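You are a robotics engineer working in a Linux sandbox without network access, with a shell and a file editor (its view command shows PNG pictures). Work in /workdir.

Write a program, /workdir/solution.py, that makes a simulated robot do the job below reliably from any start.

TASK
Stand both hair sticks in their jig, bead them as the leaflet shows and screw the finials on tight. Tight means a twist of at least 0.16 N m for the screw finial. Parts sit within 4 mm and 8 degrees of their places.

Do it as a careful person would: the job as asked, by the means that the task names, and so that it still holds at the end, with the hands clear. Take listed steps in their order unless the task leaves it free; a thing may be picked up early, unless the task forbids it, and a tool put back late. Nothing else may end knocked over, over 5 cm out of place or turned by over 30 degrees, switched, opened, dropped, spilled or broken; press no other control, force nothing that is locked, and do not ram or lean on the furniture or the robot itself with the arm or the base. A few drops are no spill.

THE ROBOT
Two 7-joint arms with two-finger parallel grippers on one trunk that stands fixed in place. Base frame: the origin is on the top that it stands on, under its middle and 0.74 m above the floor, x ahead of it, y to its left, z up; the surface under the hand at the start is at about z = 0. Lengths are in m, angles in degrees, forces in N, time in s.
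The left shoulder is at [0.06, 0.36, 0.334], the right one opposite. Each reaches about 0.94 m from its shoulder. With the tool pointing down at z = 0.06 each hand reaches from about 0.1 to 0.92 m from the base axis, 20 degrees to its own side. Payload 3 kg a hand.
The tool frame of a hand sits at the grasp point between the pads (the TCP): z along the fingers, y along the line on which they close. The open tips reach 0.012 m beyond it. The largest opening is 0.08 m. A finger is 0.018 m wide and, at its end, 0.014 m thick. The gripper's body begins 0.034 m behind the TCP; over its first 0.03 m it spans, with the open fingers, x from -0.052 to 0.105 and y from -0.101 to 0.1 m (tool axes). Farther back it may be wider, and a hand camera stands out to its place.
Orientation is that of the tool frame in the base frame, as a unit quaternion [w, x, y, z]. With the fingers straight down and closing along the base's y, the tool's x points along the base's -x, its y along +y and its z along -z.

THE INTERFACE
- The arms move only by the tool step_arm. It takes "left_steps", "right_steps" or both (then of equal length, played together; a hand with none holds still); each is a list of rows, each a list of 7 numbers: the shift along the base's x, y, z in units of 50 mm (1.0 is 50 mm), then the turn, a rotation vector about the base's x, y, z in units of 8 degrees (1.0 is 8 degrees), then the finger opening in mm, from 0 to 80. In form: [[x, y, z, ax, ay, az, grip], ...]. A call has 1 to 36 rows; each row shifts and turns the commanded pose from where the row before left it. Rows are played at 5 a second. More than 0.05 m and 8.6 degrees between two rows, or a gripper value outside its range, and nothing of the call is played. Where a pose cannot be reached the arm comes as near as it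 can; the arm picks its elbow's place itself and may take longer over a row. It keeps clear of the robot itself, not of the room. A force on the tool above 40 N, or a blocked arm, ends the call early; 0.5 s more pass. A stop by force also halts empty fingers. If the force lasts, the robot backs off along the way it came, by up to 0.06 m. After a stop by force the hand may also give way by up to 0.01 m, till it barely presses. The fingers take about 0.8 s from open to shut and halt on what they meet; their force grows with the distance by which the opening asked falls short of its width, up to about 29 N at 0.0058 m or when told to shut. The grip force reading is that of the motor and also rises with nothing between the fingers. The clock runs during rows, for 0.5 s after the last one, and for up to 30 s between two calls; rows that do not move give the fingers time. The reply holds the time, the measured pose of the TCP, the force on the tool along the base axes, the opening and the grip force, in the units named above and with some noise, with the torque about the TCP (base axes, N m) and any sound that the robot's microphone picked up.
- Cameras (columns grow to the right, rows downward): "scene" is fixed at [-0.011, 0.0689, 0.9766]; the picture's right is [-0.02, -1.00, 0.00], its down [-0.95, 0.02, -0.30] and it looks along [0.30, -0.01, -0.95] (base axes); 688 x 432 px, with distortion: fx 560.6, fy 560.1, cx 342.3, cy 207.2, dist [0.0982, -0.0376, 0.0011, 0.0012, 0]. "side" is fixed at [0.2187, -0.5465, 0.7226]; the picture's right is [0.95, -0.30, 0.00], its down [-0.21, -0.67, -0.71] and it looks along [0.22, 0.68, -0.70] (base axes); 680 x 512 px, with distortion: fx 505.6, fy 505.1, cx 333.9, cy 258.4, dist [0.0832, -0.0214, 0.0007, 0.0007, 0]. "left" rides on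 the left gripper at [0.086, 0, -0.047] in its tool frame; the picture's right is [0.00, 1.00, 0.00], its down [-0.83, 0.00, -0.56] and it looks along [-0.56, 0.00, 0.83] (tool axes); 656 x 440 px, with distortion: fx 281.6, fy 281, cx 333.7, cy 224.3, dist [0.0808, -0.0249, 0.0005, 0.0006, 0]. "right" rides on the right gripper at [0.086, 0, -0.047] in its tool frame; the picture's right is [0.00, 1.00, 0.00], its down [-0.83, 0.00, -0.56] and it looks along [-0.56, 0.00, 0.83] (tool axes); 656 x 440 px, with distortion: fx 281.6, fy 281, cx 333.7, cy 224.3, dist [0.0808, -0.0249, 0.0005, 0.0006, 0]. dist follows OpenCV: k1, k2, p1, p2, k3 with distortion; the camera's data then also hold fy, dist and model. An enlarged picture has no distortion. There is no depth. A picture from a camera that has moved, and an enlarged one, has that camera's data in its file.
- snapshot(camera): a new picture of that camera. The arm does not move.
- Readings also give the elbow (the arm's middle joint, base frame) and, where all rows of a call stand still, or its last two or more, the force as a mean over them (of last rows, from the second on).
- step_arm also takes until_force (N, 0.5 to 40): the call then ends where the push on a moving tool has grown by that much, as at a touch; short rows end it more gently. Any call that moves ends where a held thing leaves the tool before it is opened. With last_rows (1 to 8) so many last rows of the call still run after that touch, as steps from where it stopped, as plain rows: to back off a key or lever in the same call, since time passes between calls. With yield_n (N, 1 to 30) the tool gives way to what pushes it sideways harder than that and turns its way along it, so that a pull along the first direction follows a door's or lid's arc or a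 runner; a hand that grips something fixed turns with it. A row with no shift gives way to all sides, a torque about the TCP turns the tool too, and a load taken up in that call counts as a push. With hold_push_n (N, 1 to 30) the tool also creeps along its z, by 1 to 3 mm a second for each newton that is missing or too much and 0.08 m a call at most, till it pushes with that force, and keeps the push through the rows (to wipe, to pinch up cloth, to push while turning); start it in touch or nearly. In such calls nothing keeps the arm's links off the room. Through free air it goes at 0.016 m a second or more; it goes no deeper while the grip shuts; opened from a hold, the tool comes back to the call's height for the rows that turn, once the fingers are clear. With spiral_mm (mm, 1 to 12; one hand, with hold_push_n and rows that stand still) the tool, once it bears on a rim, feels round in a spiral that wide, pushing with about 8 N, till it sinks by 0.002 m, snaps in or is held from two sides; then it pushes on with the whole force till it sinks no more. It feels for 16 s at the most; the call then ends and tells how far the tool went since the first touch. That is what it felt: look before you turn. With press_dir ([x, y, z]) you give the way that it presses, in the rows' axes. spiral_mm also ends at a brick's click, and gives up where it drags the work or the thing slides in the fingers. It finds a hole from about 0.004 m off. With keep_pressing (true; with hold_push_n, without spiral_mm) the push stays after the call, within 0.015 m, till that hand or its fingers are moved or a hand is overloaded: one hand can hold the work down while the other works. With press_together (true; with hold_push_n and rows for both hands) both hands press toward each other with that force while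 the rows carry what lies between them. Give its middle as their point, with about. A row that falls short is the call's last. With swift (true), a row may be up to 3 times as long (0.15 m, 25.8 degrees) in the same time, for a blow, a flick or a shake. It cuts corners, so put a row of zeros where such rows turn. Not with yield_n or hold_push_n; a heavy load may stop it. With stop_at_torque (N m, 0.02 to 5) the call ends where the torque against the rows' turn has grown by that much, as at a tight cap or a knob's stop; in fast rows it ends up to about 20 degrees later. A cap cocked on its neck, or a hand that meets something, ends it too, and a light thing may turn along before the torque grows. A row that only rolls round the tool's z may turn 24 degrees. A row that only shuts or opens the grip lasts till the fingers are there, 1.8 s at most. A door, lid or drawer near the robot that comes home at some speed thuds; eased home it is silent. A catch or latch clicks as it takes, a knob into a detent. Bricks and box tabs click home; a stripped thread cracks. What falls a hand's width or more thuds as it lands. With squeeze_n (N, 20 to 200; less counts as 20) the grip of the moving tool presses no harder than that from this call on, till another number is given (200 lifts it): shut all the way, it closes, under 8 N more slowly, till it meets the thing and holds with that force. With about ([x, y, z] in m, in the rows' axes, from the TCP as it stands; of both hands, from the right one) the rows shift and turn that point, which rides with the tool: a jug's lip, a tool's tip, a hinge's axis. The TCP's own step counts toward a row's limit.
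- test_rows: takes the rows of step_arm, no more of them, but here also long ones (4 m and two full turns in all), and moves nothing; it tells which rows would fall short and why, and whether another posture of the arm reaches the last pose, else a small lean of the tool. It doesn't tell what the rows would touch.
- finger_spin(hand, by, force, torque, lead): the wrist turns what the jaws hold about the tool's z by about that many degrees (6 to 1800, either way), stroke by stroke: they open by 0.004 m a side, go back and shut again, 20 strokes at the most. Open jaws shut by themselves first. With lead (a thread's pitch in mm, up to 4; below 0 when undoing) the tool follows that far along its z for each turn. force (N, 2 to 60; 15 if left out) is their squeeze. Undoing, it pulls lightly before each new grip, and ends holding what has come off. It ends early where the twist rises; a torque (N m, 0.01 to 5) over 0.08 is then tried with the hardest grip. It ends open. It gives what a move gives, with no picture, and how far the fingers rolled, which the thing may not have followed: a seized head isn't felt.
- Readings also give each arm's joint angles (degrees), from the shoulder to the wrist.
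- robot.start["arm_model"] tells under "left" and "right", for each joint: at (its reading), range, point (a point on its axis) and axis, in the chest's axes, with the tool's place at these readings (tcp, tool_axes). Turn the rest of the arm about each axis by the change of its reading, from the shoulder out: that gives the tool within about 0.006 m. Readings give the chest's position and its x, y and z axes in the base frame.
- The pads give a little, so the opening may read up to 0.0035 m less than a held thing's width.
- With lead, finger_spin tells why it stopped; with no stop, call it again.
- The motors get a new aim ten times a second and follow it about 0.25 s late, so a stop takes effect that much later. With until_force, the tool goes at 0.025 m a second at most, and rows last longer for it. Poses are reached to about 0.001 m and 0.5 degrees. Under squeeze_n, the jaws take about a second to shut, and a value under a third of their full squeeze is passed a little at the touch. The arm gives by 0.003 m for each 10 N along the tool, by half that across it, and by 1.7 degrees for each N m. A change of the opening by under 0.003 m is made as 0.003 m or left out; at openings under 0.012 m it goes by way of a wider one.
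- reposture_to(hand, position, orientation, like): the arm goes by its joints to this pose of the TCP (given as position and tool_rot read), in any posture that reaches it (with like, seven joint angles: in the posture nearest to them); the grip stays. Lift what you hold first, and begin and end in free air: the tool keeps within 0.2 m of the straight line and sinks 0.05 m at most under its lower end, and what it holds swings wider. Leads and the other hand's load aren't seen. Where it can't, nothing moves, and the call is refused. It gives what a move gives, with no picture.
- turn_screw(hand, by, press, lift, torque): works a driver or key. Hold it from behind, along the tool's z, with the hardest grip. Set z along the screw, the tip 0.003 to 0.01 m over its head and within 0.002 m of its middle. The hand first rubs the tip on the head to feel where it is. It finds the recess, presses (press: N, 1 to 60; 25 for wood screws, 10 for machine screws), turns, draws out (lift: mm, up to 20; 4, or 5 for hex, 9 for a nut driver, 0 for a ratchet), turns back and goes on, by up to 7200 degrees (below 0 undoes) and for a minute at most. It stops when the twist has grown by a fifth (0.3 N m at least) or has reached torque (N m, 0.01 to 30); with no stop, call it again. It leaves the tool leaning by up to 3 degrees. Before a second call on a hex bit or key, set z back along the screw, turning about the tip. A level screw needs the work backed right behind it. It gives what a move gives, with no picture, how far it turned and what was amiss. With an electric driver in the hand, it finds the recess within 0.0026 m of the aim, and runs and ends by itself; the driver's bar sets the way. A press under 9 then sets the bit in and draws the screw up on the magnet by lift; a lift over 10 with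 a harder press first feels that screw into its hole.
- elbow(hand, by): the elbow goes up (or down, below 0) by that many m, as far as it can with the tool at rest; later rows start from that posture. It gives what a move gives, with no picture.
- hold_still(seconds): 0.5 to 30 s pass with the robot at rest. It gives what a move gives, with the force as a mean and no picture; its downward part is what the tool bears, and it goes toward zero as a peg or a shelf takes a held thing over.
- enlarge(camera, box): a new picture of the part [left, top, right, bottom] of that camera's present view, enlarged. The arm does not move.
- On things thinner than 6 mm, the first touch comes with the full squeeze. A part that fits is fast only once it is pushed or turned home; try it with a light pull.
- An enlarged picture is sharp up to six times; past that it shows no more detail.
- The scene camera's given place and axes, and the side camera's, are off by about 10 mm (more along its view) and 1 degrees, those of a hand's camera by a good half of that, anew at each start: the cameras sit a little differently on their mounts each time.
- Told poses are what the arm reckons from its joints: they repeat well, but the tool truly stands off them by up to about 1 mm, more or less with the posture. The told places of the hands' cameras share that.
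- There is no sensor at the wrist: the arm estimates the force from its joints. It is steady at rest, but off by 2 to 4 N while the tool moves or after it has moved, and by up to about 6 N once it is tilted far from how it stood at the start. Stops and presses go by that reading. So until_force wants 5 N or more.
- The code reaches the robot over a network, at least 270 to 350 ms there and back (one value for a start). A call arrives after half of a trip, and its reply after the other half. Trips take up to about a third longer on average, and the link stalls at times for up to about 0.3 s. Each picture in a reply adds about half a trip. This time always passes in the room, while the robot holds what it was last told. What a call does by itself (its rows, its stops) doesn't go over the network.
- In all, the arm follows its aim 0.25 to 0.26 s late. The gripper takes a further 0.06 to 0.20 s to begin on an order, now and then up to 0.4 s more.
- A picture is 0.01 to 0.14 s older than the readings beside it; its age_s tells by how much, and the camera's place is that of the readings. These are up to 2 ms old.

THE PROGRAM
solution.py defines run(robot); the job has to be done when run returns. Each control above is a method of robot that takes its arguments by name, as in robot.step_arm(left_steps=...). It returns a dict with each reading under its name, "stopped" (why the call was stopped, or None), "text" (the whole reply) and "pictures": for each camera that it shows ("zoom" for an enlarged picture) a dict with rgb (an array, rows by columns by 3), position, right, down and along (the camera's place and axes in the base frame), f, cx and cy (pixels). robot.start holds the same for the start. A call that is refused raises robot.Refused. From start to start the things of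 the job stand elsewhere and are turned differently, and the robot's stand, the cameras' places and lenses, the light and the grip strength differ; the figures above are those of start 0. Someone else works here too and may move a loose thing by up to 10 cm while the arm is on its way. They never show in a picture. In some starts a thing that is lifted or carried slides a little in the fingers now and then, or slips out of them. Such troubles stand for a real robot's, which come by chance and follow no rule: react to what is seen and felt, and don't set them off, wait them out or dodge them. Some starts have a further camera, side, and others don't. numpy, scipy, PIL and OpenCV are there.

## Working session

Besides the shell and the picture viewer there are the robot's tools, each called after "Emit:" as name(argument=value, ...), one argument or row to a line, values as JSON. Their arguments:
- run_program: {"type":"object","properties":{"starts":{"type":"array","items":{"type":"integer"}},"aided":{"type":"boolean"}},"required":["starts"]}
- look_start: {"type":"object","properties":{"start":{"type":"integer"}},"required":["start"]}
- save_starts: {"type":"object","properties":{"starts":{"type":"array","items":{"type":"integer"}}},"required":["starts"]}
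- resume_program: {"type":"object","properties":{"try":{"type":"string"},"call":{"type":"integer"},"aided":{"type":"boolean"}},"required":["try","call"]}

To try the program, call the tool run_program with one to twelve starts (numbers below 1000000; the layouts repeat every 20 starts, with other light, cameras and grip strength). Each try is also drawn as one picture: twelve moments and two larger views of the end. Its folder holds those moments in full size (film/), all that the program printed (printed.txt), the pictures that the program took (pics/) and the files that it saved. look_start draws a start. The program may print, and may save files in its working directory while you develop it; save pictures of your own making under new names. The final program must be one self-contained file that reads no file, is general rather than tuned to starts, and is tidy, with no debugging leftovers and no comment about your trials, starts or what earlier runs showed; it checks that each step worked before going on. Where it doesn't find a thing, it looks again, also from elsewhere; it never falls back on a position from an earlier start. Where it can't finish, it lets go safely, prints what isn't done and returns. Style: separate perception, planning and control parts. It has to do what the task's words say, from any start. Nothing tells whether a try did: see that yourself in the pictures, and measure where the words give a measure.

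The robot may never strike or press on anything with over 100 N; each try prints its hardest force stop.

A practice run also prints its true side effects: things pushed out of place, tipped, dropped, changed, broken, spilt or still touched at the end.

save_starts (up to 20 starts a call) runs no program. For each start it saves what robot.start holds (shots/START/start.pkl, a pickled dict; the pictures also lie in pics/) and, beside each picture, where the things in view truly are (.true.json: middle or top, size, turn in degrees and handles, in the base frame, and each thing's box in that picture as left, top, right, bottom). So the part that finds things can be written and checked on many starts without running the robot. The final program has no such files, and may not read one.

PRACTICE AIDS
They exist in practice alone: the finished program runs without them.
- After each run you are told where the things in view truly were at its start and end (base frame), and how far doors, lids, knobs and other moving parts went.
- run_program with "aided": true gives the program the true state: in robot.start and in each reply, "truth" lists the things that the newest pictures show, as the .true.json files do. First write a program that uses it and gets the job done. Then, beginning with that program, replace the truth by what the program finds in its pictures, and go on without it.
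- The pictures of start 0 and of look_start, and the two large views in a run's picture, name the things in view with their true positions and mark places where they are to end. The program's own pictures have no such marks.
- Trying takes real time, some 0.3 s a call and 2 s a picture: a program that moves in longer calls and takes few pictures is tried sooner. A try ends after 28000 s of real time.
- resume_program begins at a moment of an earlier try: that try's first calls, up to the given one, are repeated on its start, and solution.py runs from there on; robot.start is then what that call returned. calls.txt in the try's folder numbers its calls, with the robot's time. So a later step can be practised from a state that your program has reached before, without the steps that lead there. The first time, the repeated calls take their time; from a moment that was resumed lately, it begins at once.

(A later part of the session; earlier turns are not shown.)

```bash
cd /workdir && cat src/m_job.py
```

```text
# ======================================================================================
# Control: the steps of the job
# ======================================================================================

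@dataclass
class Step:
    """A step of the job: how to do it, and how to see whether it is done after all."""
    title: str
    do: object
    done: object = None


class Job:
    """Does the steps, each with its own check, and tries again after a trouble."""

    TRIES = 7

    def __init__(self, robot):
        readings = dict(robot.start)
        planner = Planner(robot.start)
        self.hands = {side: Hand(robot, side, readings, planner) for side in SIDES}
        self.bench = Bench(planner.room)
        self.ways = Ways(planner, self.bench, readings)
        self.scout = Scout(robot, self.hands, self.ways)

    def steps(self):
        yield Step("look at the bench", self.prepare)
        for name in SLOTS:
            yield Step(f"stand the {name} stick", partial(self.stand_stick, name), partial(self.scout.stands, name))
        for name, part in BEADING:
            yield Step(f"thread a {part} on the {name} stick",
                       partial(self.thread_bead, name, part), partial(self.scout.bears, name, part))
        for name in SLOTS:
            yield Step(f"start a finial on the {name} stick",
                       partial(self.start_finial, name), partial(self.scout.bears, name, FINIAL))
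            yield Step(f"screw the {name} finial tight", partial(self.tighten_finial, name))

    def attempt(self, step):
        """Whether a step was done in the end."""
        for hand in self.hands.values():
            hand.forget()
        for troubles in range(self.TRIES):
            try:
                if not (troubles and step.done and step.done()):
                    step.do()
                return True
            except Trouble as trouble:
                print(f"Trouble at '{step.title}': {trouble}")
                for hand in self.hands.values():
                    hand.shun_way()
                self.clear_hands()
        return False

    def clear_hands(self):
        """Frees the hands from the work, puts down what they hold and parks them."""
        for act in (self.back_off, *(self.put_away, lambda hand: self.scout.park(hand.side)) * 2):
            for hand in sorted(self.hands.values(), key=lambda hand: hand.cargo is not None):
                try:
                    act(hand)
                except Trouble as trouble:
                    print(f"Trouble at clearing the hands: {trouble}")
        for hand in self.hands.values():
            if hand.carried_to is not None:
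                self.bench.drops.insert(0, hand.carried_to)
                hand.carried_to = None
        self.bench.sticks, self.bench.parts = [], []

    def back_off(self, hand):
        """Raises a hand that is at the work; an empty one lets go first."""
        hand.aim = hand.pose
        if hand.cargo:
            hand.rise(np.clip(0.27 - hand.pose.p[2], 0, 0.08), stride=0.01)
        elif self.bench.room.distance(hand.pose.p) < 0.03:
            hand.open_to(max(hand.opening, OPEN))
            hand.withdraw()

    def put_away(self, hand):
        if hand.cargo:
            hand.check_cargo()
            self.lay_down(self.ways.to_lay(hand.side, hand.cargo))

    def lay_down(self, way):
        """Lowers the cargo till it or the fingers all but touch the table, and lets go."""
        hand = self.scout.start(way)
        points = np.r_[finger_points(hand.opening + 12), hand.cargo.held(hand.cargo.hull)]
        tool = way.poses[1].shifted(UP * (1.5 * MM - way.poses[1](points)[:, 2].min()))
        hand.reach(tool.shifted(UP * 0.015))
        hand.glide(tool, stride=0.002, until_force=6)
        hand.release(hand.opening + 12)
        hand.rise(0.08)

    def prepare(self):
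        for hand in self.hands.values():
            hand.rise(max(0.42 - hand.pose.p[2], 0))
        for hand in self.hands.values():
            hand.park()
            for lean in (0, 25, -25):
                if not hand.eye.calibrated:
                    hand.travel(Planner.RESTING + (0, 0, 0, 0, 0, lean, 0))
                    hand.calibrate()
        self.scout.survey(["leaflet", "jig", "board", "rest"])
        self.scout.measure_jig()

    # ---------------------------------------------------------------- sticks

    def stand_stick(self, name):
        slot = self.bench.slot(name)
        if not self.bench.sticks:
            self.scout.find_sticks(self.bench.places.get("rest", slot).p, *self.bench.drops[:2])
        take = self.ways.to_take_for_standing(self.bench.sticks, slot)
        if take is None:
            self.move_stick(slot)
            take = self.ways.to_take_for_standing(self.bench.sticks, slot)
        if take is None:
            raise Trouble("no hand can stand a stick from where it lies")
        self.insert_stick(self.take_stick(*take), name)

    def move_stick(self, slot):
        """Lays a stick where there is room to take it the right way."""
        takes = self.ways.stick_takes(self.bench.sticks, FETCHING_GRASPS)
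        if not takes:
            raise Trouble("no hand can take a stick from where it lies")
        hand = self.take_stick(*takes[0])
        way = self.ways.to_lay_for_standing(hand.side, hand.cargo.held, slot)
        if way is None:
            raise Trouble("there is no room to lay the stick down")
        middle = (way.poses[1] @ hand.cargo.held)(STICK_MIDDLE)
        self.lay_down(way)
        self.scout.find_sticks(middle)

    def take_stick(self, way, stick, grasp):
        hand = self.scout.start(way, STICK_OPEN)
        fit = find_stick_again(hand.eye.zoom(stick_ends(stick), 10 * MM), stick)
        if fit.support < 0.45:
            raise Trouble("the stick is no longer where it lay")
        shift = (fit.pose(STICK_MIDDLE) - stick(STICK_MIDDLE)) * (1, 1, 0)
        tool = way.poses[-1].shifted(shift)
        hand.reach(tool.shifted(UP * 0.03))
        hand.descend(tool)
        self.bench.sticks.remove(stick)
        width = 4 * MM if grasp.on_rod else (8 if abs(stick.x[2]) < 0.7 else 5) * MM
        hand.take(stick.shifted(shift), width, STICK_SHAPE)
        hand.load = np.array([(*hand.cargo.held(UP * z), 0.008) for z in np.linspace(0, STICK_LENGTH, 13)])
        hand.reach(hand.aim.shifted(UP * 0.015), stride=0.005)
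        hand.rise(0.1)
        hand.check_cargo()
        return hand

    def insert_stick(self, hand, name):
        """Lowers a stick into its slot while the other hand's camera watches the tip."""
        slot, watcher = self.bench.slot(name), self.hands[OTHER[hand.side]]
        for _ in range(3):
            way = self.ways.to_stand(hand.side, hand.cargo.held, slot)
            self.scout.start(way)
            watch = self.ways.to_watch(slot, replace(way, joints=hand.joints))
            if watch:
                break
            hand.shun_way()
        self.bench.reserve(name, 0.08)
        try:
            watcher.open_to(80)
            watcher.go(watch)
            for miss in (0, 0, 0, 0.8, -0.8, 1.6, -1.6, 0):
                mouth = self.aim_stick(hand, watcher, watch, name)
                if mouth and self.lower_stick(hand, mouth.shifted(miss * MM * slot.y)):
                    break
            else:
                raise Trouble("the stick does not go into its slot")
        except Trouble:
            if hand.cargo:
                self.bench.vacate(name)
            raise
        self.bench.reserve(name)
        hand.release(OPEN)
        hand.withdraw()
        if not self.scout.stands(name, lambda points: watcher.look_twice(watch, (points, 12 * MM))[0]):
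            self.bench.reserve(name)
            raise Trouble("the stick does not stand in its slot")

    def aim_stick(self, hand, watcher, watch, name):
        """Measures the held stick and its slot. Returns the slot, or None while the stick must be righted."""
        hand.check_cargo()
        slot, jig, stick = self.bench.slot(name), self.bench.places["jig"], hand.pose @ hand.cargo.held
        wide, close = watcher.look_twice(watch, (np.r_[stick(np.outer((0, COLLAR_TOP), UP)), [slot.p]], 30 * MM),
                                         (np.array([stick.p, slot.p]), 12 * MM))
        pivot = UP * (stick.inverse()(hand.pose.p))[2]
        seen, mouth = find_hanging_stick(wide, close, stick, pivot), find_slot(wide, close, jig, SLOTS[name])
        if seen.support < 0.45 or mouth.support < 0.5:
            raise Trouble("cannot make out the stick over its slot")
        hand.cargo.held = hand.pose.inverse() @ seen.pose
        upright = Pose(mouth.pose.p, turn_onto(seen.pose.z, UP) @ seen.pose.rot)
        roll = wrap(slot.yaw - upright.yaw, 180)
        if abs(roll) > 35:
            raise Trouble("the stick has turned in the fingers")
        upright = upright.turned(turn(UP, roll))
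        hand.reach(upright.shifted(UP * 0.02) @ hand.cargo.held.inverse(), stride=0.012)
        return upright if angle_between(seen.pose.z, UP) < 3 else None

    def lower_stick(self, hand, mouth):
        """Whether the stick went down to the bottom of its slot; if not, it is raised again."""
        tool = mouth @ hand.cargo.held.inverse()
        hand.reach(tool.shifted(UP * 5 * MM), rest=2)
        hand.glide(tool.shifted(-UP * 8 * MM), stride=0.002, until_force=6)
        for force in (8, 14):
            hand.check_cargo()
            if 5 * MM < tool.p[2] - hand.pose.p[2] < SLOT_DEPTH - 3 * MM:
                hand.glide(tool.shifted(-UP * (SLOT_DEPTH + 6 * MM)), stride=0.004, until_force=force)
        if tool.p[2] - hand.pose.p[2] > SLOT_DEPTH - 3 * MM:
            return True
        hand.reach(tool.shifted(UP * 0.02), stride=0.008, rest=2)
        return False

    # ---------------------------------------------------------------- beads

    def take_part(self, part, name):
        """Takes a part such that it can be brought onto a rod; where it lies badly, moves it first."""
        for moved in range(3):
            pose = self.scout.find_part(part)
            take = self.ways.to_take_part(part, pose, self.bench.tips[name])
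            fetch = None if take and (moved or take[0].cost < 8) else self.ways.to_fetch_part(part, pose)
            if take and not (fetch and fetch.cost + 5 < take[0].cost):
                return self.grasp_part(part, *take)
            hand = self.grasp_part(part, fetch, pose)
            self.lay_down(self.ways.to_lay_for_threading(hand.side, hand.cargo, part, self.bench.tips[name]))
            self.bench.drops.insert(0, hand.carried_to)
            self.scout.find_stray(part)
        raise Trouble(f"no hand can bring the {part} to the rod")

    def grasp_part(self, part, way, pose):
        hand = self.scout.start(way, OPEN)
        fit = find_part_again(hand.eye.zoom(pose(part.middle), 13 * MM), part, pose)
        if fit.support < 0.55:
            raise Trouble(f"the {part} is no longer where it was")
        hand.descend(way.poses[-1].shifted(fit.pose.p - pose.p))
        self.bench.forget_part(pose(part.middle))
        hand.take(fit.pose, part.width, PART_SHAPES[part.kind])
        hand.glide(*(hand.aim.shifted(UP * lift * MM) for lift in (4, 8, 12, 72)))
        hand.check_cargo()
        if hand.pose.p[2] < hand.cargo.grasp.p[2] + 0.025:
            raise Trouble(f"the {part} does not come up")
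        return hand

    def set_on_rod(self, hand, part, name, way, depth):
        """Brings a held part onto a rod's tip and at least so far down. Returns the tool's pose on the tip."""
        self.scout.start(way)
        for miss in (ORIGIN, ORIGIN, EX, -EX, EY, -EY):
            tool = self.aim_part(hand, part, name, way).shifted(1.2 * MM * miss)
            hand.reach(tool.shifted(UP * 0.012), tool.shifted(UP * 3 * MM), stride=0.02, rest=2)
            hand.glide(tool.shifted(-UP * 7 * MM), stride=0.002, until_force=5)
            hand.check_cargo()
            if tool.p[2] - hand.pose.p[2] > depth:
                return tool
            pushed = hand.aim
            hand.rise(0.025, rest=2)
            if part is FINIAL and self.scout.lifted(hand, name, 0.025):
                hand.glide(pushed.shifted(UP * 4 * MM), pushed.shifted(-UP * 3 * MM), stride=0.003, until_force=5)
                return tool
        raise Trouble(f"the {part} does not go onto the rod")

    def aim_part(self, hand, part, name, way):
        """Measures a held part and a rod's tip. Returns the tool's pose that puts the part's foot on the tip."""
        views, = hand.look_twice(way, (self.bench.tips[name].p - 4 * MM * UP, 8 * MM))
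        tip = find_rod_tip(views, self.bench.tips[name], self.bench.bare(name), *self.bench.beads[name][-1:])
        hand.check_cargo()
        view = hand.eye.zoom((hand.pose @ hand.cargo.held)(part.middle), 15 * MM)
        held = find_held_part(view, part, hand.cargo.held)
        if tip.support < 0.4 or held.support < 0.45:
            raise Trouble(f"cannot make out the {part} and the rod's tip")
        self.bench.set_tip(name, tip.pose.p)
        hand.cargo.held = held.pose
        tool = way.poses[2].turned(turn_onto((way.poses[2] @ held.pose).z, UP))
        return tool.shifted(tip.pose.p - tool(held.pose.p))

    def thread_bead(self, name, part):
        hand = self.take_part(part, name)
        way = self.ways.to_thread(hand.side, hand.cargo.held, self.bench.tips[name])
        tool = self.set_on_rod(hand, part, name, way, 5 * MM)
        lowest = max(way.poses[-1].p[2], tool.p[2] - self.bench.bare(name) + 2 * MM)
        hand.glide(tool.shifted(UP * (lowest - tool.p[2])), stride=0.005, until_force=7)
        self.leave_on_rod(hand, name, part, tool)

    def leave_on_rod(self, hand, name, part, tool):
        """Lets go of a part, goes up past the tool's pose on the rod's tip, and sees that the part sits."""
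        hand.release(OPEN)
        hand.rise(tool.p[2] + 0.03 - hand.aim.p[2], rest=2)
        if not self.scout.bears(name, part, lambda points: [hand.eye.zoom(points, 15 * MM)]):
            raise Trouble(f"the {part} does not sit on the stick")

    # ---------------------------------------------------------------- finials

    def start_finial(self, name):
        hand, axis = self.take_part(FINIAL, name), self.bench.slot(name).p
        way = self.ways.to_screw(hand.side, hand.cargo.held, self.bench.tips[name])
        tool = self.set_on_rod(hand, FINIAL, name, way, 2 * MM)
        screwing = Screwing(hand, way, hand.aim.shifted((axis - hand.pose(hand.cargo.held.p)) * (1, 1, 0)), axis)
        self.bench.reserve(name, 0.018)
        hand.cargo = None
        screwing.start_thread()
        self.leave_on_rod(hand, name, FINIAL, tool)

    def tighten_finial(self, name):
        tip, seat, axis = self.bench.tips[name], self.bench.seat(name), self.bench.slot(name).p
        way = self.ways.to_tighten(tip)
        hand = self.scout.start(way, OPEN)
        screwing = Screwing(hand, way, way.poses[2].shifted(np.r_[axis[:2], seat.p[2] + STARTED + 1 * MM] - tip.p), axis)

        def foot():
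            fit = find_seated_part(hand.look_twice(way, (seat(FINIAL.middle), 16 * MM))[0], FINIAL, seat)
            if fit.support < 0.55:
                raise Trouble("cannot make out the finial on its stick")
            return fit.pose.p

        screwing.right_stick(foot())
        twist = screwing.tighten()
        screwing.square_stick()
        for tries_left in (3, 2, 1, 0):
            hand.rise(0.03)
            seen = foot()
            if seen[2] > seat.p[2] + 2.2 * MM:
                raise Trouble("the finial is not down on the beads")
            if np.linalg.norm((seen - axis)[:2]) < 2 * MM or not tries_left:
                break
            screwing.right_stick(seen)
        print(f"The {name} finial took a twist of {twist:.2f} N m.")


class Screwing:
    """Turns a finial down its rod, stroke by stroke, about the vertical through a slot.

    Once it is tight the fingers slip from facet to facet, and the twist rises and falls with each.
    The strokes therefore end at differing angles.
    """

    FACET, PLAY, SQUEEZE, FIRM = 45.0, 18.0, 34, 0.075

    def __init__(self, hand, way, start, centre):
        self.hand, self.start, self.centre = hand, start, centre
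        self.span = ORBIT_STEP * (len(way.poses) - 3)
        self.angle = 0.0

    def right_stick(self, foot):
        """Brings the fingers down round the finial; where its stick leans, they stand it upright."""
        lean = (foot - self.centre) * (1, 1, 0)
        self.hand.descend(self.start.shifted(lean))
        if np.linalg.norm(lean) > 1.5 * MM:
            self.hand.set_grip(0, squeeze=20)
            self.hand.reach(self.start, rest=2)
            self.hand.set_grip(OPEN)

    def move(self, angle, swing=15):
        """Turns the hand to an angle of its span."""
        poses = orbit(self.start.turned(turn(UP, -self.angle), self.centre), self.centre, angle - self.angle)
        self.hand.reach(*poses, swing=swing, swift=swing > 8, rest=2)
        self.angle = angle

    def drive(self, first, last, swing=15):
        """Grips the finial at one angle and turns it to another."""
        self.move(first)
        self.hand.set_grip(0, squeeze=self.SQUEEZE)
        if not 15 < self.hand.opening < 21:
            raise Trouble("the finial is not between the fingers")
        self.move(last, swing)

    def let_go(self):
        """Opens the fingers. Returns the twist that they bore: at rest, the reading's own error stays as it is."""
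        twist = self.hand.twist
        self.hand.set_grip(OPEN)
        return twist - self.hand.twist

    def start_thread(self):
        """Gives a held finial its first turn."""
        self.move(self.span)
        for _ in range(int(np.ceil(240 / self.span)) - 1):
            self.let_go()
            self.drive(0, self.span)

    def tighten(self):
        """Turns till two strokes of one firm stretch have ended with more twist than is asked. Returns the lesser."""
        twists, firm = [0.0, 0.0], 0
        for count in range(int(9 * 360 / (self.span - self.FACET / 4)) + 35):
            if max(twists[-2:]) < self.FIRM:
                twists = twists[-2:]
                self.drive(0, self.span - count % 3 * self.FACET / 3)
            else:
                last = self.span - 17 * count % min(self.FACET, self.span - 25)
                self.drive(max(last - 60, 0), last, swing=5)
            twists.append(self.let_go())
            firm += twists[-1] > self.FIRM
            if sorted(twists)[-2] > TIGHT + (0.025 if firm < 14 else 0.005):
                return sorted(twists)[-2]
        raise Trouble("the finial does not come tight")

    def square_stick(self):
        """Turns the stick against one end of its play in the slot, and back to the middle."""
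        self.drive(0, 50, swing=5)
        self.move(50 - self.PLAY, swing=3)
        self.let_go()
        self.move(0)


def run(robot):
    job = Job(robot)
    steps = list(job.steps())
    while steps and job.attempt(steps[0]):
        steps.pop(0)
    job.clear_hands()
    print("Not done: " + "; ".join(step.title for step in steps) if steps else "Both hair sticks are done.")
```

```bash
cd /workdir && cat src/k_control.py src/gb_find.py src/f_fit.py
```

```text
# ======================================================================================
# Control: one hand's moves, grip and camera
# ======================================================================================

class Trouble(Exception):
    """A step that did not work."""


class Refusal(Trouble):
    """A call that the robot did not carry out."""


class NoWay(Trouble):
    """A posture that an arm cannot get to from where it is."""


@dataclass
class Cargo:
    """What a hand holds: the thing's pose in the tool's frame, and the tool's pose as it took it."""
    held: Pose
    grasp: Pose
    width: float
    hull: np.ndarray


class Hand:
    """Moves one arm. All hands share one dict of the newest readings."""

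    def __init__(self, robot, side, readings, planner):
        self.robot, self.side, self.readings, self.planner = robot, side, readings, planner
        self.arm = planner.arms[side]
        self.grip = 80.0
        self.cargo, self.load = None, NO_LOAD
        self.aim, self.way = self.pose, None
        self.carried_to = None
        self.eye = Eye(robot, self)

    @property
    def pose(self):
        w, x, y, z = self.readings[self.side + "_tool_rot"]
        return Pose(self.readings[self.side + "_position"], Rotation.from_quat([x, y, z, w]).as_matrix())

    @property
    def joints(self):
        return np.array(self.readings[self.side + "_joint angles"], float)

    @property
    def other_joints(self):
        return np.array(self.readings[OTHER[self.side] + "_joint angles"], float)

    @property
    def opening(self):
        return self.readings[self.side + "_grip_width"] / MM

    @property
    def twist(self):
        """The torque against a clockwise turn about the vertical, in N m."""
        return float(self.readings[self.side + "_moment"][2])

    @property
    def parked(self):
        return abs(self.joints - Planner.RESTING).max() < 8

    def call(self, method, **arguments):
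        try:
            reply = getattr(self.robot, method)(**arguments)
        except self.robot.Refused as refusal:
            raise Refusal(f"{method} was refused: {refusal}") from None
        self.readings.update(reply)
        if self.cargo:
            self.carried_to = (self.pose @ self.cargo.held).p
            if "left the tool" in (reply["stopped"] or ""):
                self.aim = self.pose
                self.lose_cargo()
        return reply

    def play(self, rows, **options):
        return self.call("step_arm", **{self.side + "_steps": rows}, **options)

    def row(self, shift=(0, 0, 0), spin=(0, 0, 0)):
        return [*(float(v) / 0.05 for v in shift), *(float(np.degrees(v)) / 8 for v in spin), float(self.grip)]

    def rows(self, targets, stride=0.03, swing=7.5):
        """Rows from the present aim through the targets, none longer than the stride and the swing."""
        rows = []
        for start, target in zip([self.aim, *targets], targets):
            distance, angle = start.gap(target)
            count = int(max(1, np.ceil(distance / stride - 1e-6), np.ceil(angle / swing - 1e-6)))
            rows += [self.row((target.p - start.p) / count, rotvec(target.rot @ start.rot.T) / count)] * count
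        return rows

    def glide(self, *targets, stride=0.03, swing=7.5, rest=1, **options):
        """Moves along straight lines. Returns why the move stopped early, or None."""
        rows = self.rows(targets, stride, swing) + [self.row()] * rest
        for first in range(0, len(rows), 36):
            stopped = self.play(rows[first:first + 36], **options)["stopped"]
            if stopped:
                self.aim = self.pose
                return stopped
        self.aim = targets[-1]
        distance, angle = self.pose.gap(self.aim)
        if distance > 6 * MM or angle > 3:
            self.aim = self.pose
            return "it fell short"
        return None

    def reach(self, *targets, **options):
        stopped = self.glide(*targets, **options)
        if stopped:
            raise Trouble(f"the {self.side} hand did not get there: {stopped}")

    def rise(self, height, **options):
        self.reach(self.aim.shifted(UP * height), **options)

    def descend(self, tool):
        """Brings the open fingers down round a thing, feeling for what may be in the way."""
        stopped = self.glide(tool.shifted(UP * 0.025), tool, stride=0.005, until_force=8)
        if stopped and self.pose.gap(tool)[0] > 2.5 * MM:
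            raise Trouble(f"the {self.side} fingers met something on their way down")

    def withdraw(self):
        """Takes the open fingers away from the work: back along the tool, then up."""
        away = self.aim.shifted(-0.035 * self.aim.z)
        self.reach(away, away.shifted(UP * 0.05), stride=0.015, rest=2)

    def set_grip(self, opening, squeeze=200):
        self.grip = opening
        self.play([self.row()] * 2, squeeze_n=squeeze)
        if abs(self.opening - opening) > 3.5 if opening else self.readings[self.side + "_grasp_force"] < 20:
            self.play([self.row()] * 4)

    def open_to(self, opening):
        if self.cargo:
            raise Trouble(f"the {self.side} hand still holds something")
        if abs(self.opening - opening) > 3:
            self.set_grip(opening)

    def take(self, thing, width, shape):
        """Shuts the fingers on a thing of the given pose, width and shape."""
        grasp = self.pose
        self.set_grip(0)
        if self.opening * MM > width + 1.5 * MM:
            self.play([self.row()] * 4)
        self.cargo = Cargo(grasp.inverse() @ thing, grasp, width, np.concatenate(shape.pieces))
        if self.opening * MM > width + 2.5 * MM:
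            self.cargo = None
            raise Trouble(f"the {self.side} fingers shut on something else")
        self.check_cargo()

    def check_cargo(self):
        if self.opening * MM < max(self.cargo.width - 5.5 * MM, 1 * MM):
            self.lose_cargo()

    def lose_cargo(self):
        self.cargo, self.load = None, NO_LOAD
        raise Trouble(f"the {self.side} hand is empty")

    def release(self, opening=30):
        self.cargo, self.load = None, NO_LOAD
        self.set_grip(opening)

    def travel(self, joints, target=None):
        """Goes through free air to a posture; where the robot refuses a move, by another way."""
        target, load = target or self.arm.tool(joints), np.r_[finger_balls(self.opening), self.load]
        for refusals in range(7):
            vias = self.planner.path(self.side, self.joints, joints, self.other_joints, load, direct=refusals % 2 == 0)
            if vias is None:
                break
            for hop in [hop for last, via in zip([self.joints, *vias], vias) for hop in self.arm.hops(last, via)]:
                pose = target if np.allclose(hop, joints) else self.arm.tool(hop)
                try:
                    self.hop(hop, pose)
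                except Refusal:
                    if refusals % 2:
                        self.glide(*map(self.arm.tool, np.linspace(self.joints, hop, 8)[1:-1]), pose)
                    break
            else:
                return
        distance, angle = self.pose.gap(target)
        if distance > 3 * MM or angle > 2:
            raise NoWay(f"the {self.side} arm finds no way there")

    def hop(self, joints, pose):
        x, y, z, w = Rotation.from_matrix(pose.rot).as_quat().tolist()
        stopped = self.call("reposture_to", hand=self.side, position=pose.p.tolist(),
                            orientation=[w, x, y, z], like=joints.tolist())["stopped"]
        self.aim = pose
        if stopped or self.pose.gap(pose)[0] > 0.01:
            self.aim = self.pose
            raise Trouble(f"the {self.side} arm was stopped on its way: {stopped}")
        if self.cargo:
            self.check_cargo()

    def go(self, way):
        """Travels to the first pose of a planned way, and comes to rest there."""
        if way is None:
            raise Trouble(f"the {self.side} arm cannot reach there")
        self.way = way
        self.travel(way.joints, way.poses[0])
        self.play([self.row()])

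    def shun_way(self):
        """Makes later plans prefer other postures than the one last gone to."""
        if self.way:
            self.planner.shunned[self.side].append(self.way.joints)

    def forget(self):
        self.planner.shunned[self.side], self.carried_to = [], None

    def park(self):
        if not self.parked:
            self.travel(Planner.RESTING)
        self.way = None

    def calibrate(self):
        """Finds where the camera sits on the hand, by looking at the empty fingers."""
        self.set_grip(24)
        self.eye.find_pads()
        sightings = self.eye.study_pads()
        self.set_grip(80)
        return self.eye.settle_mount(sightings + self.eye.study_pads())

    def look_twice(self, way, *regions):
        """Enlarged pictures of each region (points, margin), from the first two poses of a way."""
        poses = sorted(way.poses[:2], key=lambda pose: pose.gap(self.aim)[0])
        pictures = []
        for pose in poses:
            if pose.gap(self.aim)[0] > 1 * MM:
                self.reach(pose, rest=2)
            pictures.append([self.eye.zoom(*region) for region in regions])
        return [list(views) for views in zip(*pictures)]


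# ======================================================================================
# Perception: finding the kit's things in close pictures
# ======================================================================================

FIXED = 0.01

# How a stick may lie: the height of its middle and the play in that (mm), its slope, and what speaks against it.
STICK_LIES = (24.7, 0, 0, 0.0), (5.5, 0, 1.5, 0.0), (20, 20, 12, 0.06)


def find(views, shape, guess, spans, blur, spread, pivot=ORIGIN, **options):
    """Scans the surroundings of a guess for a shape, then fits it."""
    sightings = [(view, shape) for view in views]
    return fit_outline(sightings, scan(sightings, guess, grid(*spans), blur, pivot), spread, pivot, **options)


def find_jig(views, guess):
    rough = scan([(views[0], JIG_SHAPE)], guess, grid((0, 27, 1.5), (1, 27, 1.5), (5, 4, 1)), 0.8)
    return fit_outline([(view, JIG_SHAPE) for view in views], rough, (5, 5, 3, FIXED, FIXED, 3))


def stick_ends(stick):
    return stick(np.array([ORIGIN, UP * STICK_LENGTH]))


def laid_stick(flat, height=15 * MM):
    """The stick's pose from the flat pose that the search gives for it."""
    return flat @ Pose((-STICK_LENGTH / 2, 0, height), np.array([EY, UP, EX]).T)


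def stick_candidates(view, near):
    """Flat poses at which a view seems to show a lying stick, one for each line."""
    flats = []
    for _, flat in search(view, "stick", near, 0.22):
        if not any(np.all(abs(other.inverse()(flat.p)[:2]) < (0.1, 0.008)) for other in flats):
            flats.append(flat)
    return flats


def find_lying_stick(views, flat):
    """A stick on the rails, on the table or, if it plainly is, anyhow propped; on its blade's face or on its edge."""
    best, most = None, -1.0
    for end, (height, play, slope, doubt) in itertools.product((0, 180), STICK_LIES):
        moves = grid((0, 10, 2), (1, play, 4), (2, 12, 3), (3, slope, 4), (4, 2, 1))
        guess = laid_stick(flat @ Pose.flat(0, 0, end), height * MM)
        rough = scan([(view, STICK_SHAPE) for view in views], guess, moves, 1.3, STICK_MIDDLE)
        for roll, shape in ((0, STICK_SHAPE), (90, EDGEWISE_SHAPE)):
            spread = 4, play / 4 + 1, 4, slope / 2 + 0.1, 4, FIXED
            fit = fit_outline([(view, shape) for view in views], rough, spread, STICK_MIDDLE, reaches=(8, 6, 4, 3, 2))
            if fit.support - doubt - roll / 2000 > most:
                best, most = Fit(fit.pose @ Pose.flat(0, 0, roll), fit.support), fit.support - doubt - roll / 2000
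    return best


def find_hanging_stick(wide, close, guess, pivot):
    """A stick in the other hand's fingers, which hold it at the pivot. It counts as rolled only if it plainly is."""
    spans = (3, 14, 0.7), (4, 14, 0.7), (2, 10, 2.5)
    rough = find(wide, BLADE_SHAPE, guess, spans, 1.5, (4, 4, 4, 2, 2, FIXED), pivot).pose
    fit = partial(fit_outline, [(view, BLADE_SHAPE) for view in wide + close], reaches=(6, 4, 3, 2))
    steady = fit(rough, (2, 2, 2, 1, 1, FIXED))
    rolls = (-28, -14, 14, 28, 90)
    rolled = max((fit(steady.pose @ Pose.flat(0, 0, roll), (2, 2, 2, 1, 1, FIXED)) for roll in rolls),
                 key=lambda fit: fit.support)
    return rolled if rolled.support > steady.support + 0.12 else steady


def find_slot(wide, close, jig, slot):
    """The mouth of one slot, by the whole jig and then by its own rim."""
    whole = find(wide, JIG_SHAPE, jig, ((0, 3, 1), (1, 3, 1), (2, 2, 1)), 0.6, (2, 2, 2, FIXED, FIXED, 0.5))
    sightings = [(view, SLOT_SHAPE) for view in close]
    rim = fit_outline(sightings, whole.pose @ slot, (0.3, 0.3, 0.1, FIXED, FIXED, FIXED), reaches=(4, 3, 2))
    return Fit(rim.pose, whole.support)


def find_rod_tip(views, guess, bare, bead=None):
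    """The tip of a standing stick, of whose rod the given length is bare. Its top bead tells where to look, too."""
    shape = rod_shape(min(bare - 1.5 * MM, 25 * MM))
    spans = (0, 5, 0.4), (1, 5, 0.4), (2, 1.5, 0.5)
    fits = [find(views, shape, guess, spans, 0.25, (2, 2, 1, 1, 1, FIXED), reaches=(6, 4, 3, 2))]
    if bead:
        rise = UP * (bare + bead.height)
        guess = find_part(views, bead, guess.shifted(-rise), (5, 5, 1.5)).pose.shifted(rise)
        spans = (0, 0.8, 0.4), (1, 0.8, 0.4)
        fits.append(find(views, shape, guess, spans, 0.25, (0.4, 0.4, 0.2, 1, 1, FIXED), reaches=(4, 3, 2)))
    fit = max(fits, key=lambda fit: fit.support)
    return Fit(Pose(fit.pose.p), fit.support)


def colour_miss(views, part, pose):
    """How far the colour within a part's outline is from that part's own."""
    middle, seen = pose(part.middle), []
    for view in views:
        rim = pose(outline_in(view, PART_SHAPES[part.kind], pose)[0])
        rim = rim[np.linalg.norm(view.project(rim) - view.project(middle), axis=1) > 0.35 * part.width * view.scale(middle)]
        if len(rim):
            seen += [sample(view.chroma, view.project(middle + share * (rim - middle))) for share in (0.6, 0.8)]
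    return float(part.unlike(np.median(np.concatenate(seen), 0))) if seen else np.inf


def find_part(views, part, guess, shifts, tilts=(0, 0), blur=0.3):
    """A part near its guessed pose; `shifts` (mm) and `tilts` (degrees) tell how near, by its axes.

    The support is zero where the colour is another.
    """
    spans = [(axis, half, 1.4 * blur) for axis, half in enumerate(shifts) if half > 1]
    spans += [(3 + axis, half, 4) for axis, half in enumerate(tilts) if half > 4]
    spread = [*np.clip(shifts, 0.1, 2), *np.clip(tilts, FIXED, 5), FIXED]
    fit = find(views, PART_SHAPES[part.kind], guess, spans, blur, spread, part.middle)
    if part is FINIAL:
        fit = find(views, PART_SHAPES[part.kind], fit.pose, [(5, 15, 2)], blur / 2, spread[:5] + [3], part.middle)
    return fit if colour_miss(views, part, fit.pose) < 0.85 else Fit(fit.pose, 0.0)


def identify(views, foot):
    """The part that stands upright about here and its fit, or None."""
    likely = [part for part in PARTS if colour_miss(views, part, foot) < 1.5]
    fits = [(part, find_part(views, part, foot, (3.5, 3.5, 0.3), blur=0.4)) for part in likely]
    fits = [(part, fit) for part, fit in fits if fit.support > 0.66]
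    return max(fits, key=lambda pair: pair[1].support - 0.2 * colour_miss(views, pair[0], pair[1].pose), default=None)


def find_held_part(view, part, expected):
    """A part between the fingers, in the tool's frame. It is taken as not turned unless it plainly is."""
    view = view.from_tool()
    bore = unit(expected.z * (1, 0, 1))
    guess = Pose(expected(part.middle) * (1, 0, 1), np.array([np.cross(EY, bore), EY, bore]).T) @ Pose(-part.middle)
    steady = find_part([view], part, guess, (2.5, 1.0, 2.5))
    loose = find_part([view], part, guess, (7, 1.0, 7), (3, 32), blur=0.5)
    turned_far = angle_between(loose.pose.z, steady.pose.z) > 3 and loose.support > steady.support + 0.04
    return loose if turned_far or loose.support > steady.support + 0.15 else steady


def stray_candidates(view, part, spots):
    """Those of the spots at which a view shows a small thing of a part's colour, the likeliest first."""
    spots = spots[view.inside(view.project(spots), 6)]
    ahead = unit(spots - view.pose.p)
    right = unit(np.cross(ahead, view.pose.y))
    angles = np.radians(range(0, 360, 30))[:, None, None]
    spokes = np.cos(angles) * right + np.sin(angles) * np.cross(ahead, right)
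    inner, outer = (sample(view.logs, view.project(spots + radius * MM * spokes)) for radius in (5.5, 12))
    own = np.clip(1.3 - 0.6 * part.unlike(inner[..., ::2] - inner[..., 1:2]), 0, 1)
    step = np.linalg.norm(inner - outer, axis=-1)
    if part.colour == "white":
        step = step * (inner[..., 2] > outer[..., 2])
    scores = (own * step / (step + 0.25)).mean(0)
    found = []
    while len(found) < 30 and len(spots) and scores.max() > 0.33:
        found.append(spots[np.argmax(scores)])
        scores[np.linalg.norm(spots - found[-1], axis=1) < 0.014] = 0
    return [spot for spot in found if not view.hides(spot[None])[0]]


def find_stray_part(views, part, middle):
    """A part that lies anyhow, with its middle near a point."""
    shape, size = PART_SHAPES[part.kind], MM * views[0].scale(middle)

    def settled(views, guess, shift, tilt, *reaches):
        spread = shift, shift, shift, tilt, tilt, tilt if part is FINIAL else FIXED
        pixels = np.maximum(np.array(reaches) * size, 2)
        return fit_outline([(view, shape) for view in views], guess, spread, part.middle, pixels)

    def judged(guess):
        pose = settled(views, guess, 2, 8, 1, 0.7, 0.5).pose
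        support = np.mean([settled([view], pose, 0.2, 1, 0.7, 0.4, 0.2).support for view in views])
        return Fit(pose, float(support) * (min(colour_miss([view], part, pose) for view in views) < 0.9))

    def worth(fit):
        return (fit.support - 0.4) * sum(len(outline_in(view, shape, fit.pose)[0]) for view in views) ** 0.5

    tilts = (90, 132) if part is FINIAL else (79, 101) if part.kind == "round bead" else (90,)
    lies = [(0, 0), (0, 15), (180, 0), (180, 15), *itertools.product(tilts, range(0, 360 if part is FINIAL else 180, 15))]
    guesses = [Pose(middle, turn(UP, yaw) @ turn(EY, tilt) @ turn(UP, 15)) @ Pose(-part.middle) for tilt, yaw in lies]
    moves = grid((0, 5, 1), (1, 5, 1), (2, 5, 1))
    guesses = [scan([(view, shape) for view in views], guess, moves, 0.6, part.middle) for guess in guesses]
    fits = sorted((settled(views, guess, 2, 8, 1.5, 0.8) for guess in guesses[4:]), key=worth)
    return max((judged(pose) for pose in guesses[:4] + [fit.pose for fit in fits[-5:]]), key=worth)


def grounded(pose, shape, height, eye):
    """A shape's pose moved along the line of sight till it rests at a height, if it nearly does."""
    gap = pose(np.concatenate(shape.pieces))[:, 2].min() - height
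    sight = unit(pose.p - eye)
    return pose.shifted(-gap * sight / sight[2]) if abs(gap) < 4 * MM else pose


def find_standing_stick(views, guess):
    return find(views, STOOD_SHAPE, guess, ((0, 4, 1), (1, 4, 1), (2, 8, 1)), 0.7, (2, 2, 2, 1, 1, 5), UP * COLLAR_TOP)


def find_stick_again(view, guess):
    spans = (0, 3, 0.7), (1, 3, 0.7), (2, 3, 1)
    return find([view], STICK_SHAPE, guess, spans, 0.6, (1, 1, 1, 0.3, 0.3, FIXED), STICK_MIDDLE)


def find_part_again(view, part, guess):
    """A part that has at most been shifted a little on what it rests on."""
    fit = find_part([view], part, guess, (4, 4, 0.3) if abs(guess.z[2]) > 0.97 else (3, 3, 3))
    middle = guess(part.middle)
    return Fit(guess.shifted(view.at_height(view.project(fit.pose(part.middle)), middle[2]) - middle), fit.support)


def find_seated_part(views, part, seat):
    """A part on a standing stick; a finial may still be some turns above its seat."""
    if part is FINIAL:
        return find_part(views, part, seat.shifted(2.5 * MM * UP), (7, 7, 3.5) if len(views) > 1 else (5, 5, 3.5))
    return find_part(views, part, seat, (5, 5, 0.5))


# ======================================================================================
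# Perception: fitting the outline of a known shape to the edges in pictures
# ======================================================================================

@dataclass
class Fit:
    """A shape's pose, and the share of its outline that lies on edges."""
    pose: Pose
    support: float


def outline_in(view, shape, pose):
    """The points and tangents (shape frame) of the part of a shape's outline that a view shows."""
    points, tangents = shape.outline(pose.inverse()(view.pose.p))
    placed = pose(points)
    shown = view.inside(view.project(placed), 4) & ~view.hides(placed)
    return points[shown], tangents[shown]


def pixels_and_normals(view, points, tangents):
    pixels = view.project(points)
    along = view.project(points + 1e-4 * tangents) - pixels
    return pixels, unit(along[..., ::-1] * (1, -1) + 1e-9)


def nearest_edges(view, pixels, normals, reach):
    """For each pixel: how far along its normal a clear edge lies, and whether there is one."""
    step = 0.5
    offsets = np.arange(-reach - 1, reach + 1 + step / 2, step)
    lines = pixels[:, None] + offsets[:, None] * normals[:, None]
    along = (normals[:, ::-1] * (1, -1))[:, None]
    colours = np.mean([sample(view.smooth, lines + shift * along) for shift in (-1.5, 0, 1.5)], 0)
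    slope = np.linalg.norm(colours[:, 2:] - colours[:, :-2], axis=-1) / (2 * step)
    before, here, after = slope[:, :-2], slope[:, 1:-1], slope[:, 2:]
    offsets = offsets[2:-2]
    peaks = here * ((here > before) & (here >= after))
    pick = np.arange(len(pixels)), np.argmax(peaks * np.exp(-0.5 * (offsets / reach) ** 2), 1)
    bend = np.minimum(before[pick] - 2 * here[pick] + after[pick], -1e-6)
    return offsets[pick[1]] + step * np.clip(0.5 * (before[pick] - after[pick]) / bend, -1, 1), peaks[pick] > 3.0


def nudged(pose, twist, pivot):
    """A pose moved along and turned about its own axes, which pass through the pivot."""
    move = Pose.small(twist)
    return pose @ move.shifted(pivot - move.rot @ pivot)


def fit_outline(sightings, guess, spread, pivot=ORIGIN, reaches=(8, 5, 3, 2)):
    """Moves a shape till its outline lies on the edges of all views.

    `sightings` pairs each view with the shape as it shows there. `spread` tells how far the pose
    may be from the guess: mm along and degrees about the shape's own axes.
    """
    stiffness = np.diag(1 / np.maximum(spread, 1e-3) ** 2)
    twist = np.zeros(6)
    support = 0.0
    for reach in reaches:
        pose = nudged(guess, twist, pivot)
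        matches, count = [], 0
        for view, shape in sightings:
            points, tangents = outline_in(view, shape, pose)
            if len(points):
                pixels, normals = pixels_and_normals(view, pose(points), tangents @ pose.rot.T)
                offsets, clear = nearest_edges(view, pixels, normals, reach)
                matches.append((view, points[clear], (pixels + offsets[:, None] * normals)[clear], normals[clear]))
                count += len(points)
        if sum(len(match[1]) for match in matches) < 8:
            return Fit(guess, 0.0)

        def misses(tried):
            moved = nudged(guess, tried, pivot)
            return np.concatenate([((view.project(moved(points)) - edges) * normals).sum(1)
                                   for view, points, edges, normals in matches])

        for _ in range(3):
            now = misses(twist)
            jacobian = np.stack([(misses(twist + 1e-3 * axis) - now) / 1e-3 for axis in np.eye(6)], 1)
            weighted = jacobian.T / (1 + (now / max(0.5, reach / 4)) ** 2)
            twist = twist - np.linalg.solve(weighted @ jacobian + stiffness, weighted @ now + stiffness @ twist)
        support = np.sum(abs(misses(twist)) < 1.2) / count
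    return Fit(nudged(guess, twist, pivot), float(support))


def grid(*spans):
    """All twists (mm, degrees) on a grid; each span is (axis, half range, step)."""
    axes = [np.linspace(-half, half, 2 * int(np.ceil(half / step)) + 1) for _, half, step in spans]
    twists = np.zeros((int(np.prod([len(axis) for axis in axes])), 6))
    twists[:, [span[0] for span in spans]] = np.stack(np.meshgrid(*axes), -1).reshape(len(twists), -1)
    return twists


def scan(sightings, guess, twists, blur, pivot=ORIGIN):
    """The pose, among small moves of the guess, whose outline meets the most edges."""
    rots = guess.rot @ Rotation.from_rotvec(np.radians(twists[:, 3:])).as_matrix()
    places = guess(twists[:, :3] * MM + pivot) - rots @ pivot
    scores = np.zeros(len(twists))
    for view, shape in sightings:
        points, tangents = outline_in(view, shape, guess)
        if not len(points):
            continue
        every = len(points) // 160 + 1
        points, tangents = points[::every], tangents[::every]
        slopes = view.slopes(blur * MM * view.scale(guess(points.mean(0))))
        for part in np.array_split(np.arange(len(twists)), len(twists) // 3000 + 1):
            moved = points @ rots[part].transpose(0, 2, 1) + places[part, None]
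            pixels, normals = pixels_and_normals(view, moved, tangents @ rots[part].transpose(0, 2, 1))
            xx, xy, yy = np.moveaxis(sample(slopes, pixels), -1, 0)
            across = xx * normals[..., 0] ** 2 + 2 * xy * normals[..., 0] * normals[..., 1] + yy * normals[..., 1] ** 2
            clear = np.sqrt(np.maximum(across, 0)) - np.sqrt(np.maximum(xx + yy - across, 0))
            scores[part] += (np.maximum(clear, 0) / (abs(clear) + 20) * view.inside(pixels)).sum(1)
    return nudged(guess, twists[np.argmax(scores)], pivot)
```

```bash
cd /workdir && cat rv.py tv.py exp/trace.py; cat runs/028_start95/printed.txt | head -30; python3 tv.py 028_start95 312 335 s 200
```

```text
exec(open('/workdir/dev.py').read())
class Run:
    def __init__(s,name):
        s.dir=sorted(glob.glob(f'/workdir/runs/{name}*'))[0]
        calls=[l.split() for l in open(s.dir+'/calls.txt')]
        ns=[int(c[0]) for c in calls if c[3] in('snapshot','enlarge')]
        fs=sorted(f for f in glob.glob(s.dir+'/pics/*.png') if not os.path.basename(f).startswith('000'))
        fs.sort(key=lambda f:int(os.path.basename(f).split('_')[0]))
        s.files=dict(zip(ns,fs)); s.data=pickle.load(open(s.dir+'/data.pkl','rb'))
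        s.views={d[1]:d for d in s.data if d[0]=='view'}
    def img(s,n): return cv2.imread(s.files[n])
    def view(s,n):
        j=json.load(open(s.files[n][:-4]+'.json')); j['rgb']=cv2.cvtColor(s.img(n),cv2.COLOR_BGR2RGB)
        v=View(j)
        if n in s.views:
            d=s.views[n]; v.pose=Pose(*d[3]); v.tool=Pose(*d[4]); v.boxes=d[5]
        v.n=n; return v
    def fits(s,name=None): return [d for d in s.data if d[0]=='fit' and name in(None,d[2])]
    def truth(s,n): return [d for d in s.data if d[0]=='truth' and d[1]<=n][-1][2]
    def show(s,*ns,cols=2,scale=1.0): montage([s.img(n) for n in ns],'/workdir/tmp/m.png',cols,scale)
def draw(v,shape,pose,img=None,col=(0,255,0)):
    img=bgr(v.rgb).copy() if img is None else img
    pts,_=outline_in(v,shape,pose)
    for p in v.project(pose(pts)) if len(pts) else []: cv2.circle(img,(int(round(p[0])),int(round(p[1]))),0,col,-1)
    return img
import re
def steps_of(r):
    out=[]
    for l in open(r.dir+'/trace.txt'):
        m=re.match(r'\[ *(\d+) .*===== (.*)',l)
        if m: out.append((int(m[1]),m[2]))
    return out
def step_at(r,n): return [t for k,t in steps_of(r) if k<n][-1]
def beads_at(r,n):
    done=[t for k,t in steps_of(r) if k<n][:-1]
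    return {name:[p for nm,p in BEADING if nm==name and f"thread a {p} on the {name} stick" in done][:sum(t.startswith('thread') and t.endswith(name+' stick') for t in done)] for name in SLOTS}
def all_runs(pat='02[67]'): return [Run(os.path.basename(d)) for d in sorted(glob.glob(f'/workdir/runs/{pat}_*')) if os.path.exists(d+'/data.pkl')]
import re,sys,glob
f=sorted(glob.glob(f'/workdir/runs/{sys.argv[1]}*/trace.txt'))[0]; a,b=int(sys.argv[2]),int(sys.argv[3]); mode=sys.argv[4] if len(sys.argv)>4 else ''
for l in open(f):
    m=re.match(r'\[ *(\d+)',l)
    if not m or not a<=int(m[1])<=b: continue
    if 's' in mode and ' . ' in l and 'stopped' not in l: continue
    l=re.sub(r'(\d\.\d\d\d)\d+',r'\1',l.rstrip()); l=re.sub(r'stops so far: .*? N','',l); l=re.sub(' +',' ',l)
    l=l.replace('the force on the tool changed by as much as was asked','FORCE').replace('; the commanded pose is now the measured one','')
    print(l[:int(sys.argv[5]) if len(sys.argv)>5 else 170])
import pickle as _pk, sys as _sys, time as _time, traceback as _tb
_LOG=open('trace.txt','w'); _DATA=[]; _ST={'t':0.,'n':0}
def _log(*a): print(f"[{_ST['n']:3d} {_ST['t']:6.1f}]",*a,file=_LOG,flush=True)
def _f(p): return '('+' '.join(f'{v*1000:.1f}' for v in p)+')'
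class _Rec:
    def __init__(s,r): s._r=r; s.start=r.start; s.Refused=r.Refused
    def __getattr__(s,n):
        f=getattr(s._r,n)
        def g(**kw):
            _ST['n']+=1
            try: out=f(**kw)
            except s.Refused as e: _ST['n']-=1; _log('REFUSED',n,e,kw.get('like'),kw.get('position')); raise
            _ST['t']=out.get('time',_ST['t'])
            if n in('step_arm','reposture_to'):
                side=kw.get('hand') or ('left' if 'left_steps' in kw else 'right')
                extra=[l[:160] for l in out['text'].split('\n') if not l.startswith(('left_','right_','chest','time','left joints','right joints'))]
                who=[f.name for f in _tb.extract_stack()[:-1] if f.name not in('call','play','glide','reach','rise','go','start','g','w','hop','travel','_att2','attempt')][-2:]
                _log(' .',side[0],n[:4],'/'.join(who),_f(out[side+'_position']),'g%.1f'%(out[side+'_grip_width']*1000),'F',out[side+'_wrist_force'],'Mz',out[side+'_moment'][2],'gf',out[side+'_grasp_force'],*(['j',np.round(out[side+'_joint angles']).astype(int).tolist()] if n[0]=='r' else []),*extra)
            if out.get('truth'): _ST['truth']=out['truth']; _DATA.append(('truth',_ST['n'],out['truth']))
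            return out
        return g
_placed=Eye.placed
def _pl(self,picture):
    v=_placed(self,picture); v.n=_ST['n']; _DATA.append(('view',v.n,self.hand.side,(v.pose.p,v.pose.rot),(v.tool.p,v.tool.rot),v.boxes)); return v
Eye.placed=_pl
def _desc(r):
    if isinstance(r,Fit): return f'sup {r.support:.2f} p {_f(r.pose.p)} z {np.round(r.pose.z,3)} yaw {r.pose.yaw:.1f}'
    if isinstance(r,Way): return f'way {r.side} cost {r.cost:.2f} n {len(r.poses)} p {_f(r.poses[0].p)} z {np.round(r.poses[0].z,2)} j {np.round(r.joints)}'
    if isinstance(r,Pose): return _f(r.p)+f' yaw {r.yaw:.1f}'
    if isinstance(r,(tuple,list)): return '; '.join(_desc(x) for x in r[:5])
    if isinstance(r,View): return f'#{getattr(r,"n","?")}'
    if isinstance(r,float): return f'{r:.3f}'
    return str(r)
def _watch(owner,name,show=True):
    f=getattr(owner,name) if isinstance(owner,type) else owner[name]
    def w(*a,**k):
        t=_time.process_time(); r=f(*a,**k)
        views=[v.n for x in a for v in (x if isinstance(x,list) else [x]) if isinstance(v,View) and hasattr(v,'n')]
        tags=[str(x) for x in a if isinstance(x,(str,Part))]
        poses=[(x.p,x.rot) for x in a if isinstance(x,Pose)]
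        if isinstance(r,Fit): _DATA.append(('fit',_ST['n'],name,views,tags,poses,(r.pose.p,r.pose.rot),r.support))
        if show and _sys._getframe(1).f_code.co_name not in('identify','<listcomp>','find_held_part','find_part','find_slot','find_rod_tip','find_hanging_stick','find_part_again','find_seated_part','find_standing_stick','find_stick_again','to_tighten','to_take_part','to_take_for_standing','<genexpr>'): _log(name,*tags,views or '',_desc(r),f'{_time.process_time()-t:.1f}s')
        return r
    setattr(owner,name,w) if isinstance(owner,type) else owner.__setitem__(name,w)
for _n in [n for n in list(globals()) if n.startswith('find') or n=='search']: _watch(globals(),_n)
for _n in [n for n in vars(Ways) if n.startswith('to_') and n!='to_take']: _watch(Ways,_n)
_watch(Eye,'settle_mount'); _watch(Screwing,'let_go')
_rb=Scout.read_board
def _rb2(self): _rb(self); _log('board',[str(p) for p,_ in self.bench.parts])
Scout.read_board=_rb2
_print=print
def print(*a,**k):
    if 'file' in k: return _print(*a,**k)
    _print(f"[{_ST['n']} {_ST['t']:.0f}s]",*a,**k); _log('PRINT',*a)
_att=Job.attempt
def _att2(self,step): _log('=====',step.title); return _att(self,step)
Job.attempt=_att2
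_run=run
def run(robot):
    t=_time.time()
    try: _run(_Rec(robot))
    finally: _pk.dump(_DATA,open('data.pkl','wb')); _print(f'real {_time.time()-t:.0f}s cpu {_time.process_time():.0f}s')
[327 521s] lifted right False
[332 526s] Trouble at 'start a finial on the right stick': cannot make out the gold finial and the rod's tip
[376 606s] Trouble at 'start a finial on the right stick': cannot make out the gold finial and the rod's tip
[425 692s] Trouble at 'start a finial on the right stick': cannot make out the gold finial and the rod's tip
[471 770s] Trouble at 'start a finial on the right stick': cannot make out the gold finial and the rod's tip
[474 779s] Trouble at clearing the hands: the left hand is empty
[475 780s] Trouble at clearing the hands: the left arm was stopped on its way: stopped (left hand): the held thing left the tool; the commanded pose is now the measured one
[514 846s] Trouble at 'start a finial on the right stick': cannot make out the gold finial and the rod's tip
[561 927s] Trouble at 'start a finial on the right stick': cannot make out the gold finial and the rod's tip
[607 1007s] Trouble at 'start a finial on the right stick': cannot make out the gold finial and the rod's tip
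[617 1027s] Not done: start a finial on the right stick; screw the right finial tight; start a finial on the left stick; screw the left finial tight
real 1591s cpu 125s
[313 499.6] find_part_again gold finial [313] sup 0.96 p (269.9 -204.2 20.3) z [0. 0. 1.] yaw -11.3 0.1s
[316 506.5] to_screw left way left cost 0.72 n 11 p (251.7 -76.9 235.0) z [-0.15 -0.13 -0.98] j [ 60. -5. 4. 141. 18. 42. 92.] 0.8s
[322 514.4] find_rod_tip purple round bead [320, 322] sup 0.77 p (234.7 -59.3 194.4) z [0. 0. 1.] yaw 0.0 0.4s
[323 514.4] find_held_part gold finial [323] sup 0.78 p (-1.3 -0.1 10.5) z [ 0.205 -0. -0.979] yaw 164.2 0.2s
[325 519.8] . l step _sor2/set_on_rod (235.7 -59.2 202.3) g18.1 F [-1.4, 1.0, 1.5] Mz 0.31 gf 30.0 stopped in row 6 (left hand): FORCE; the commanded pose now lies on the row's line, as far along as t
[327 521.3] PRINT lifted right False
[331 525.7] find_rod_tip purple round bead [329, 331] sup 0.19 p (231.4 -53.8 196.3) z [0. 0. 1.] yaw 0.0 0.4s
[332 525.7] find_held_part gold finial [332] sup 0.64 p (-1.6 -0.3 13.3) z [ 0.19 0.072 -0.979] yaw -172.7 0.2s
[332 525.7] PRINT Trouble at 'start a finial on the right stick': cannot make out the gold finial and the rod's tip
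[333 529.1] to_lay left way left cost 1.23 n 2 p (500.0 -339.1 105.0) z [ 0.1 -0.18 -0.98] j [ 57. 64. 2. 54. -1. 50. -181.] 0.5s
```

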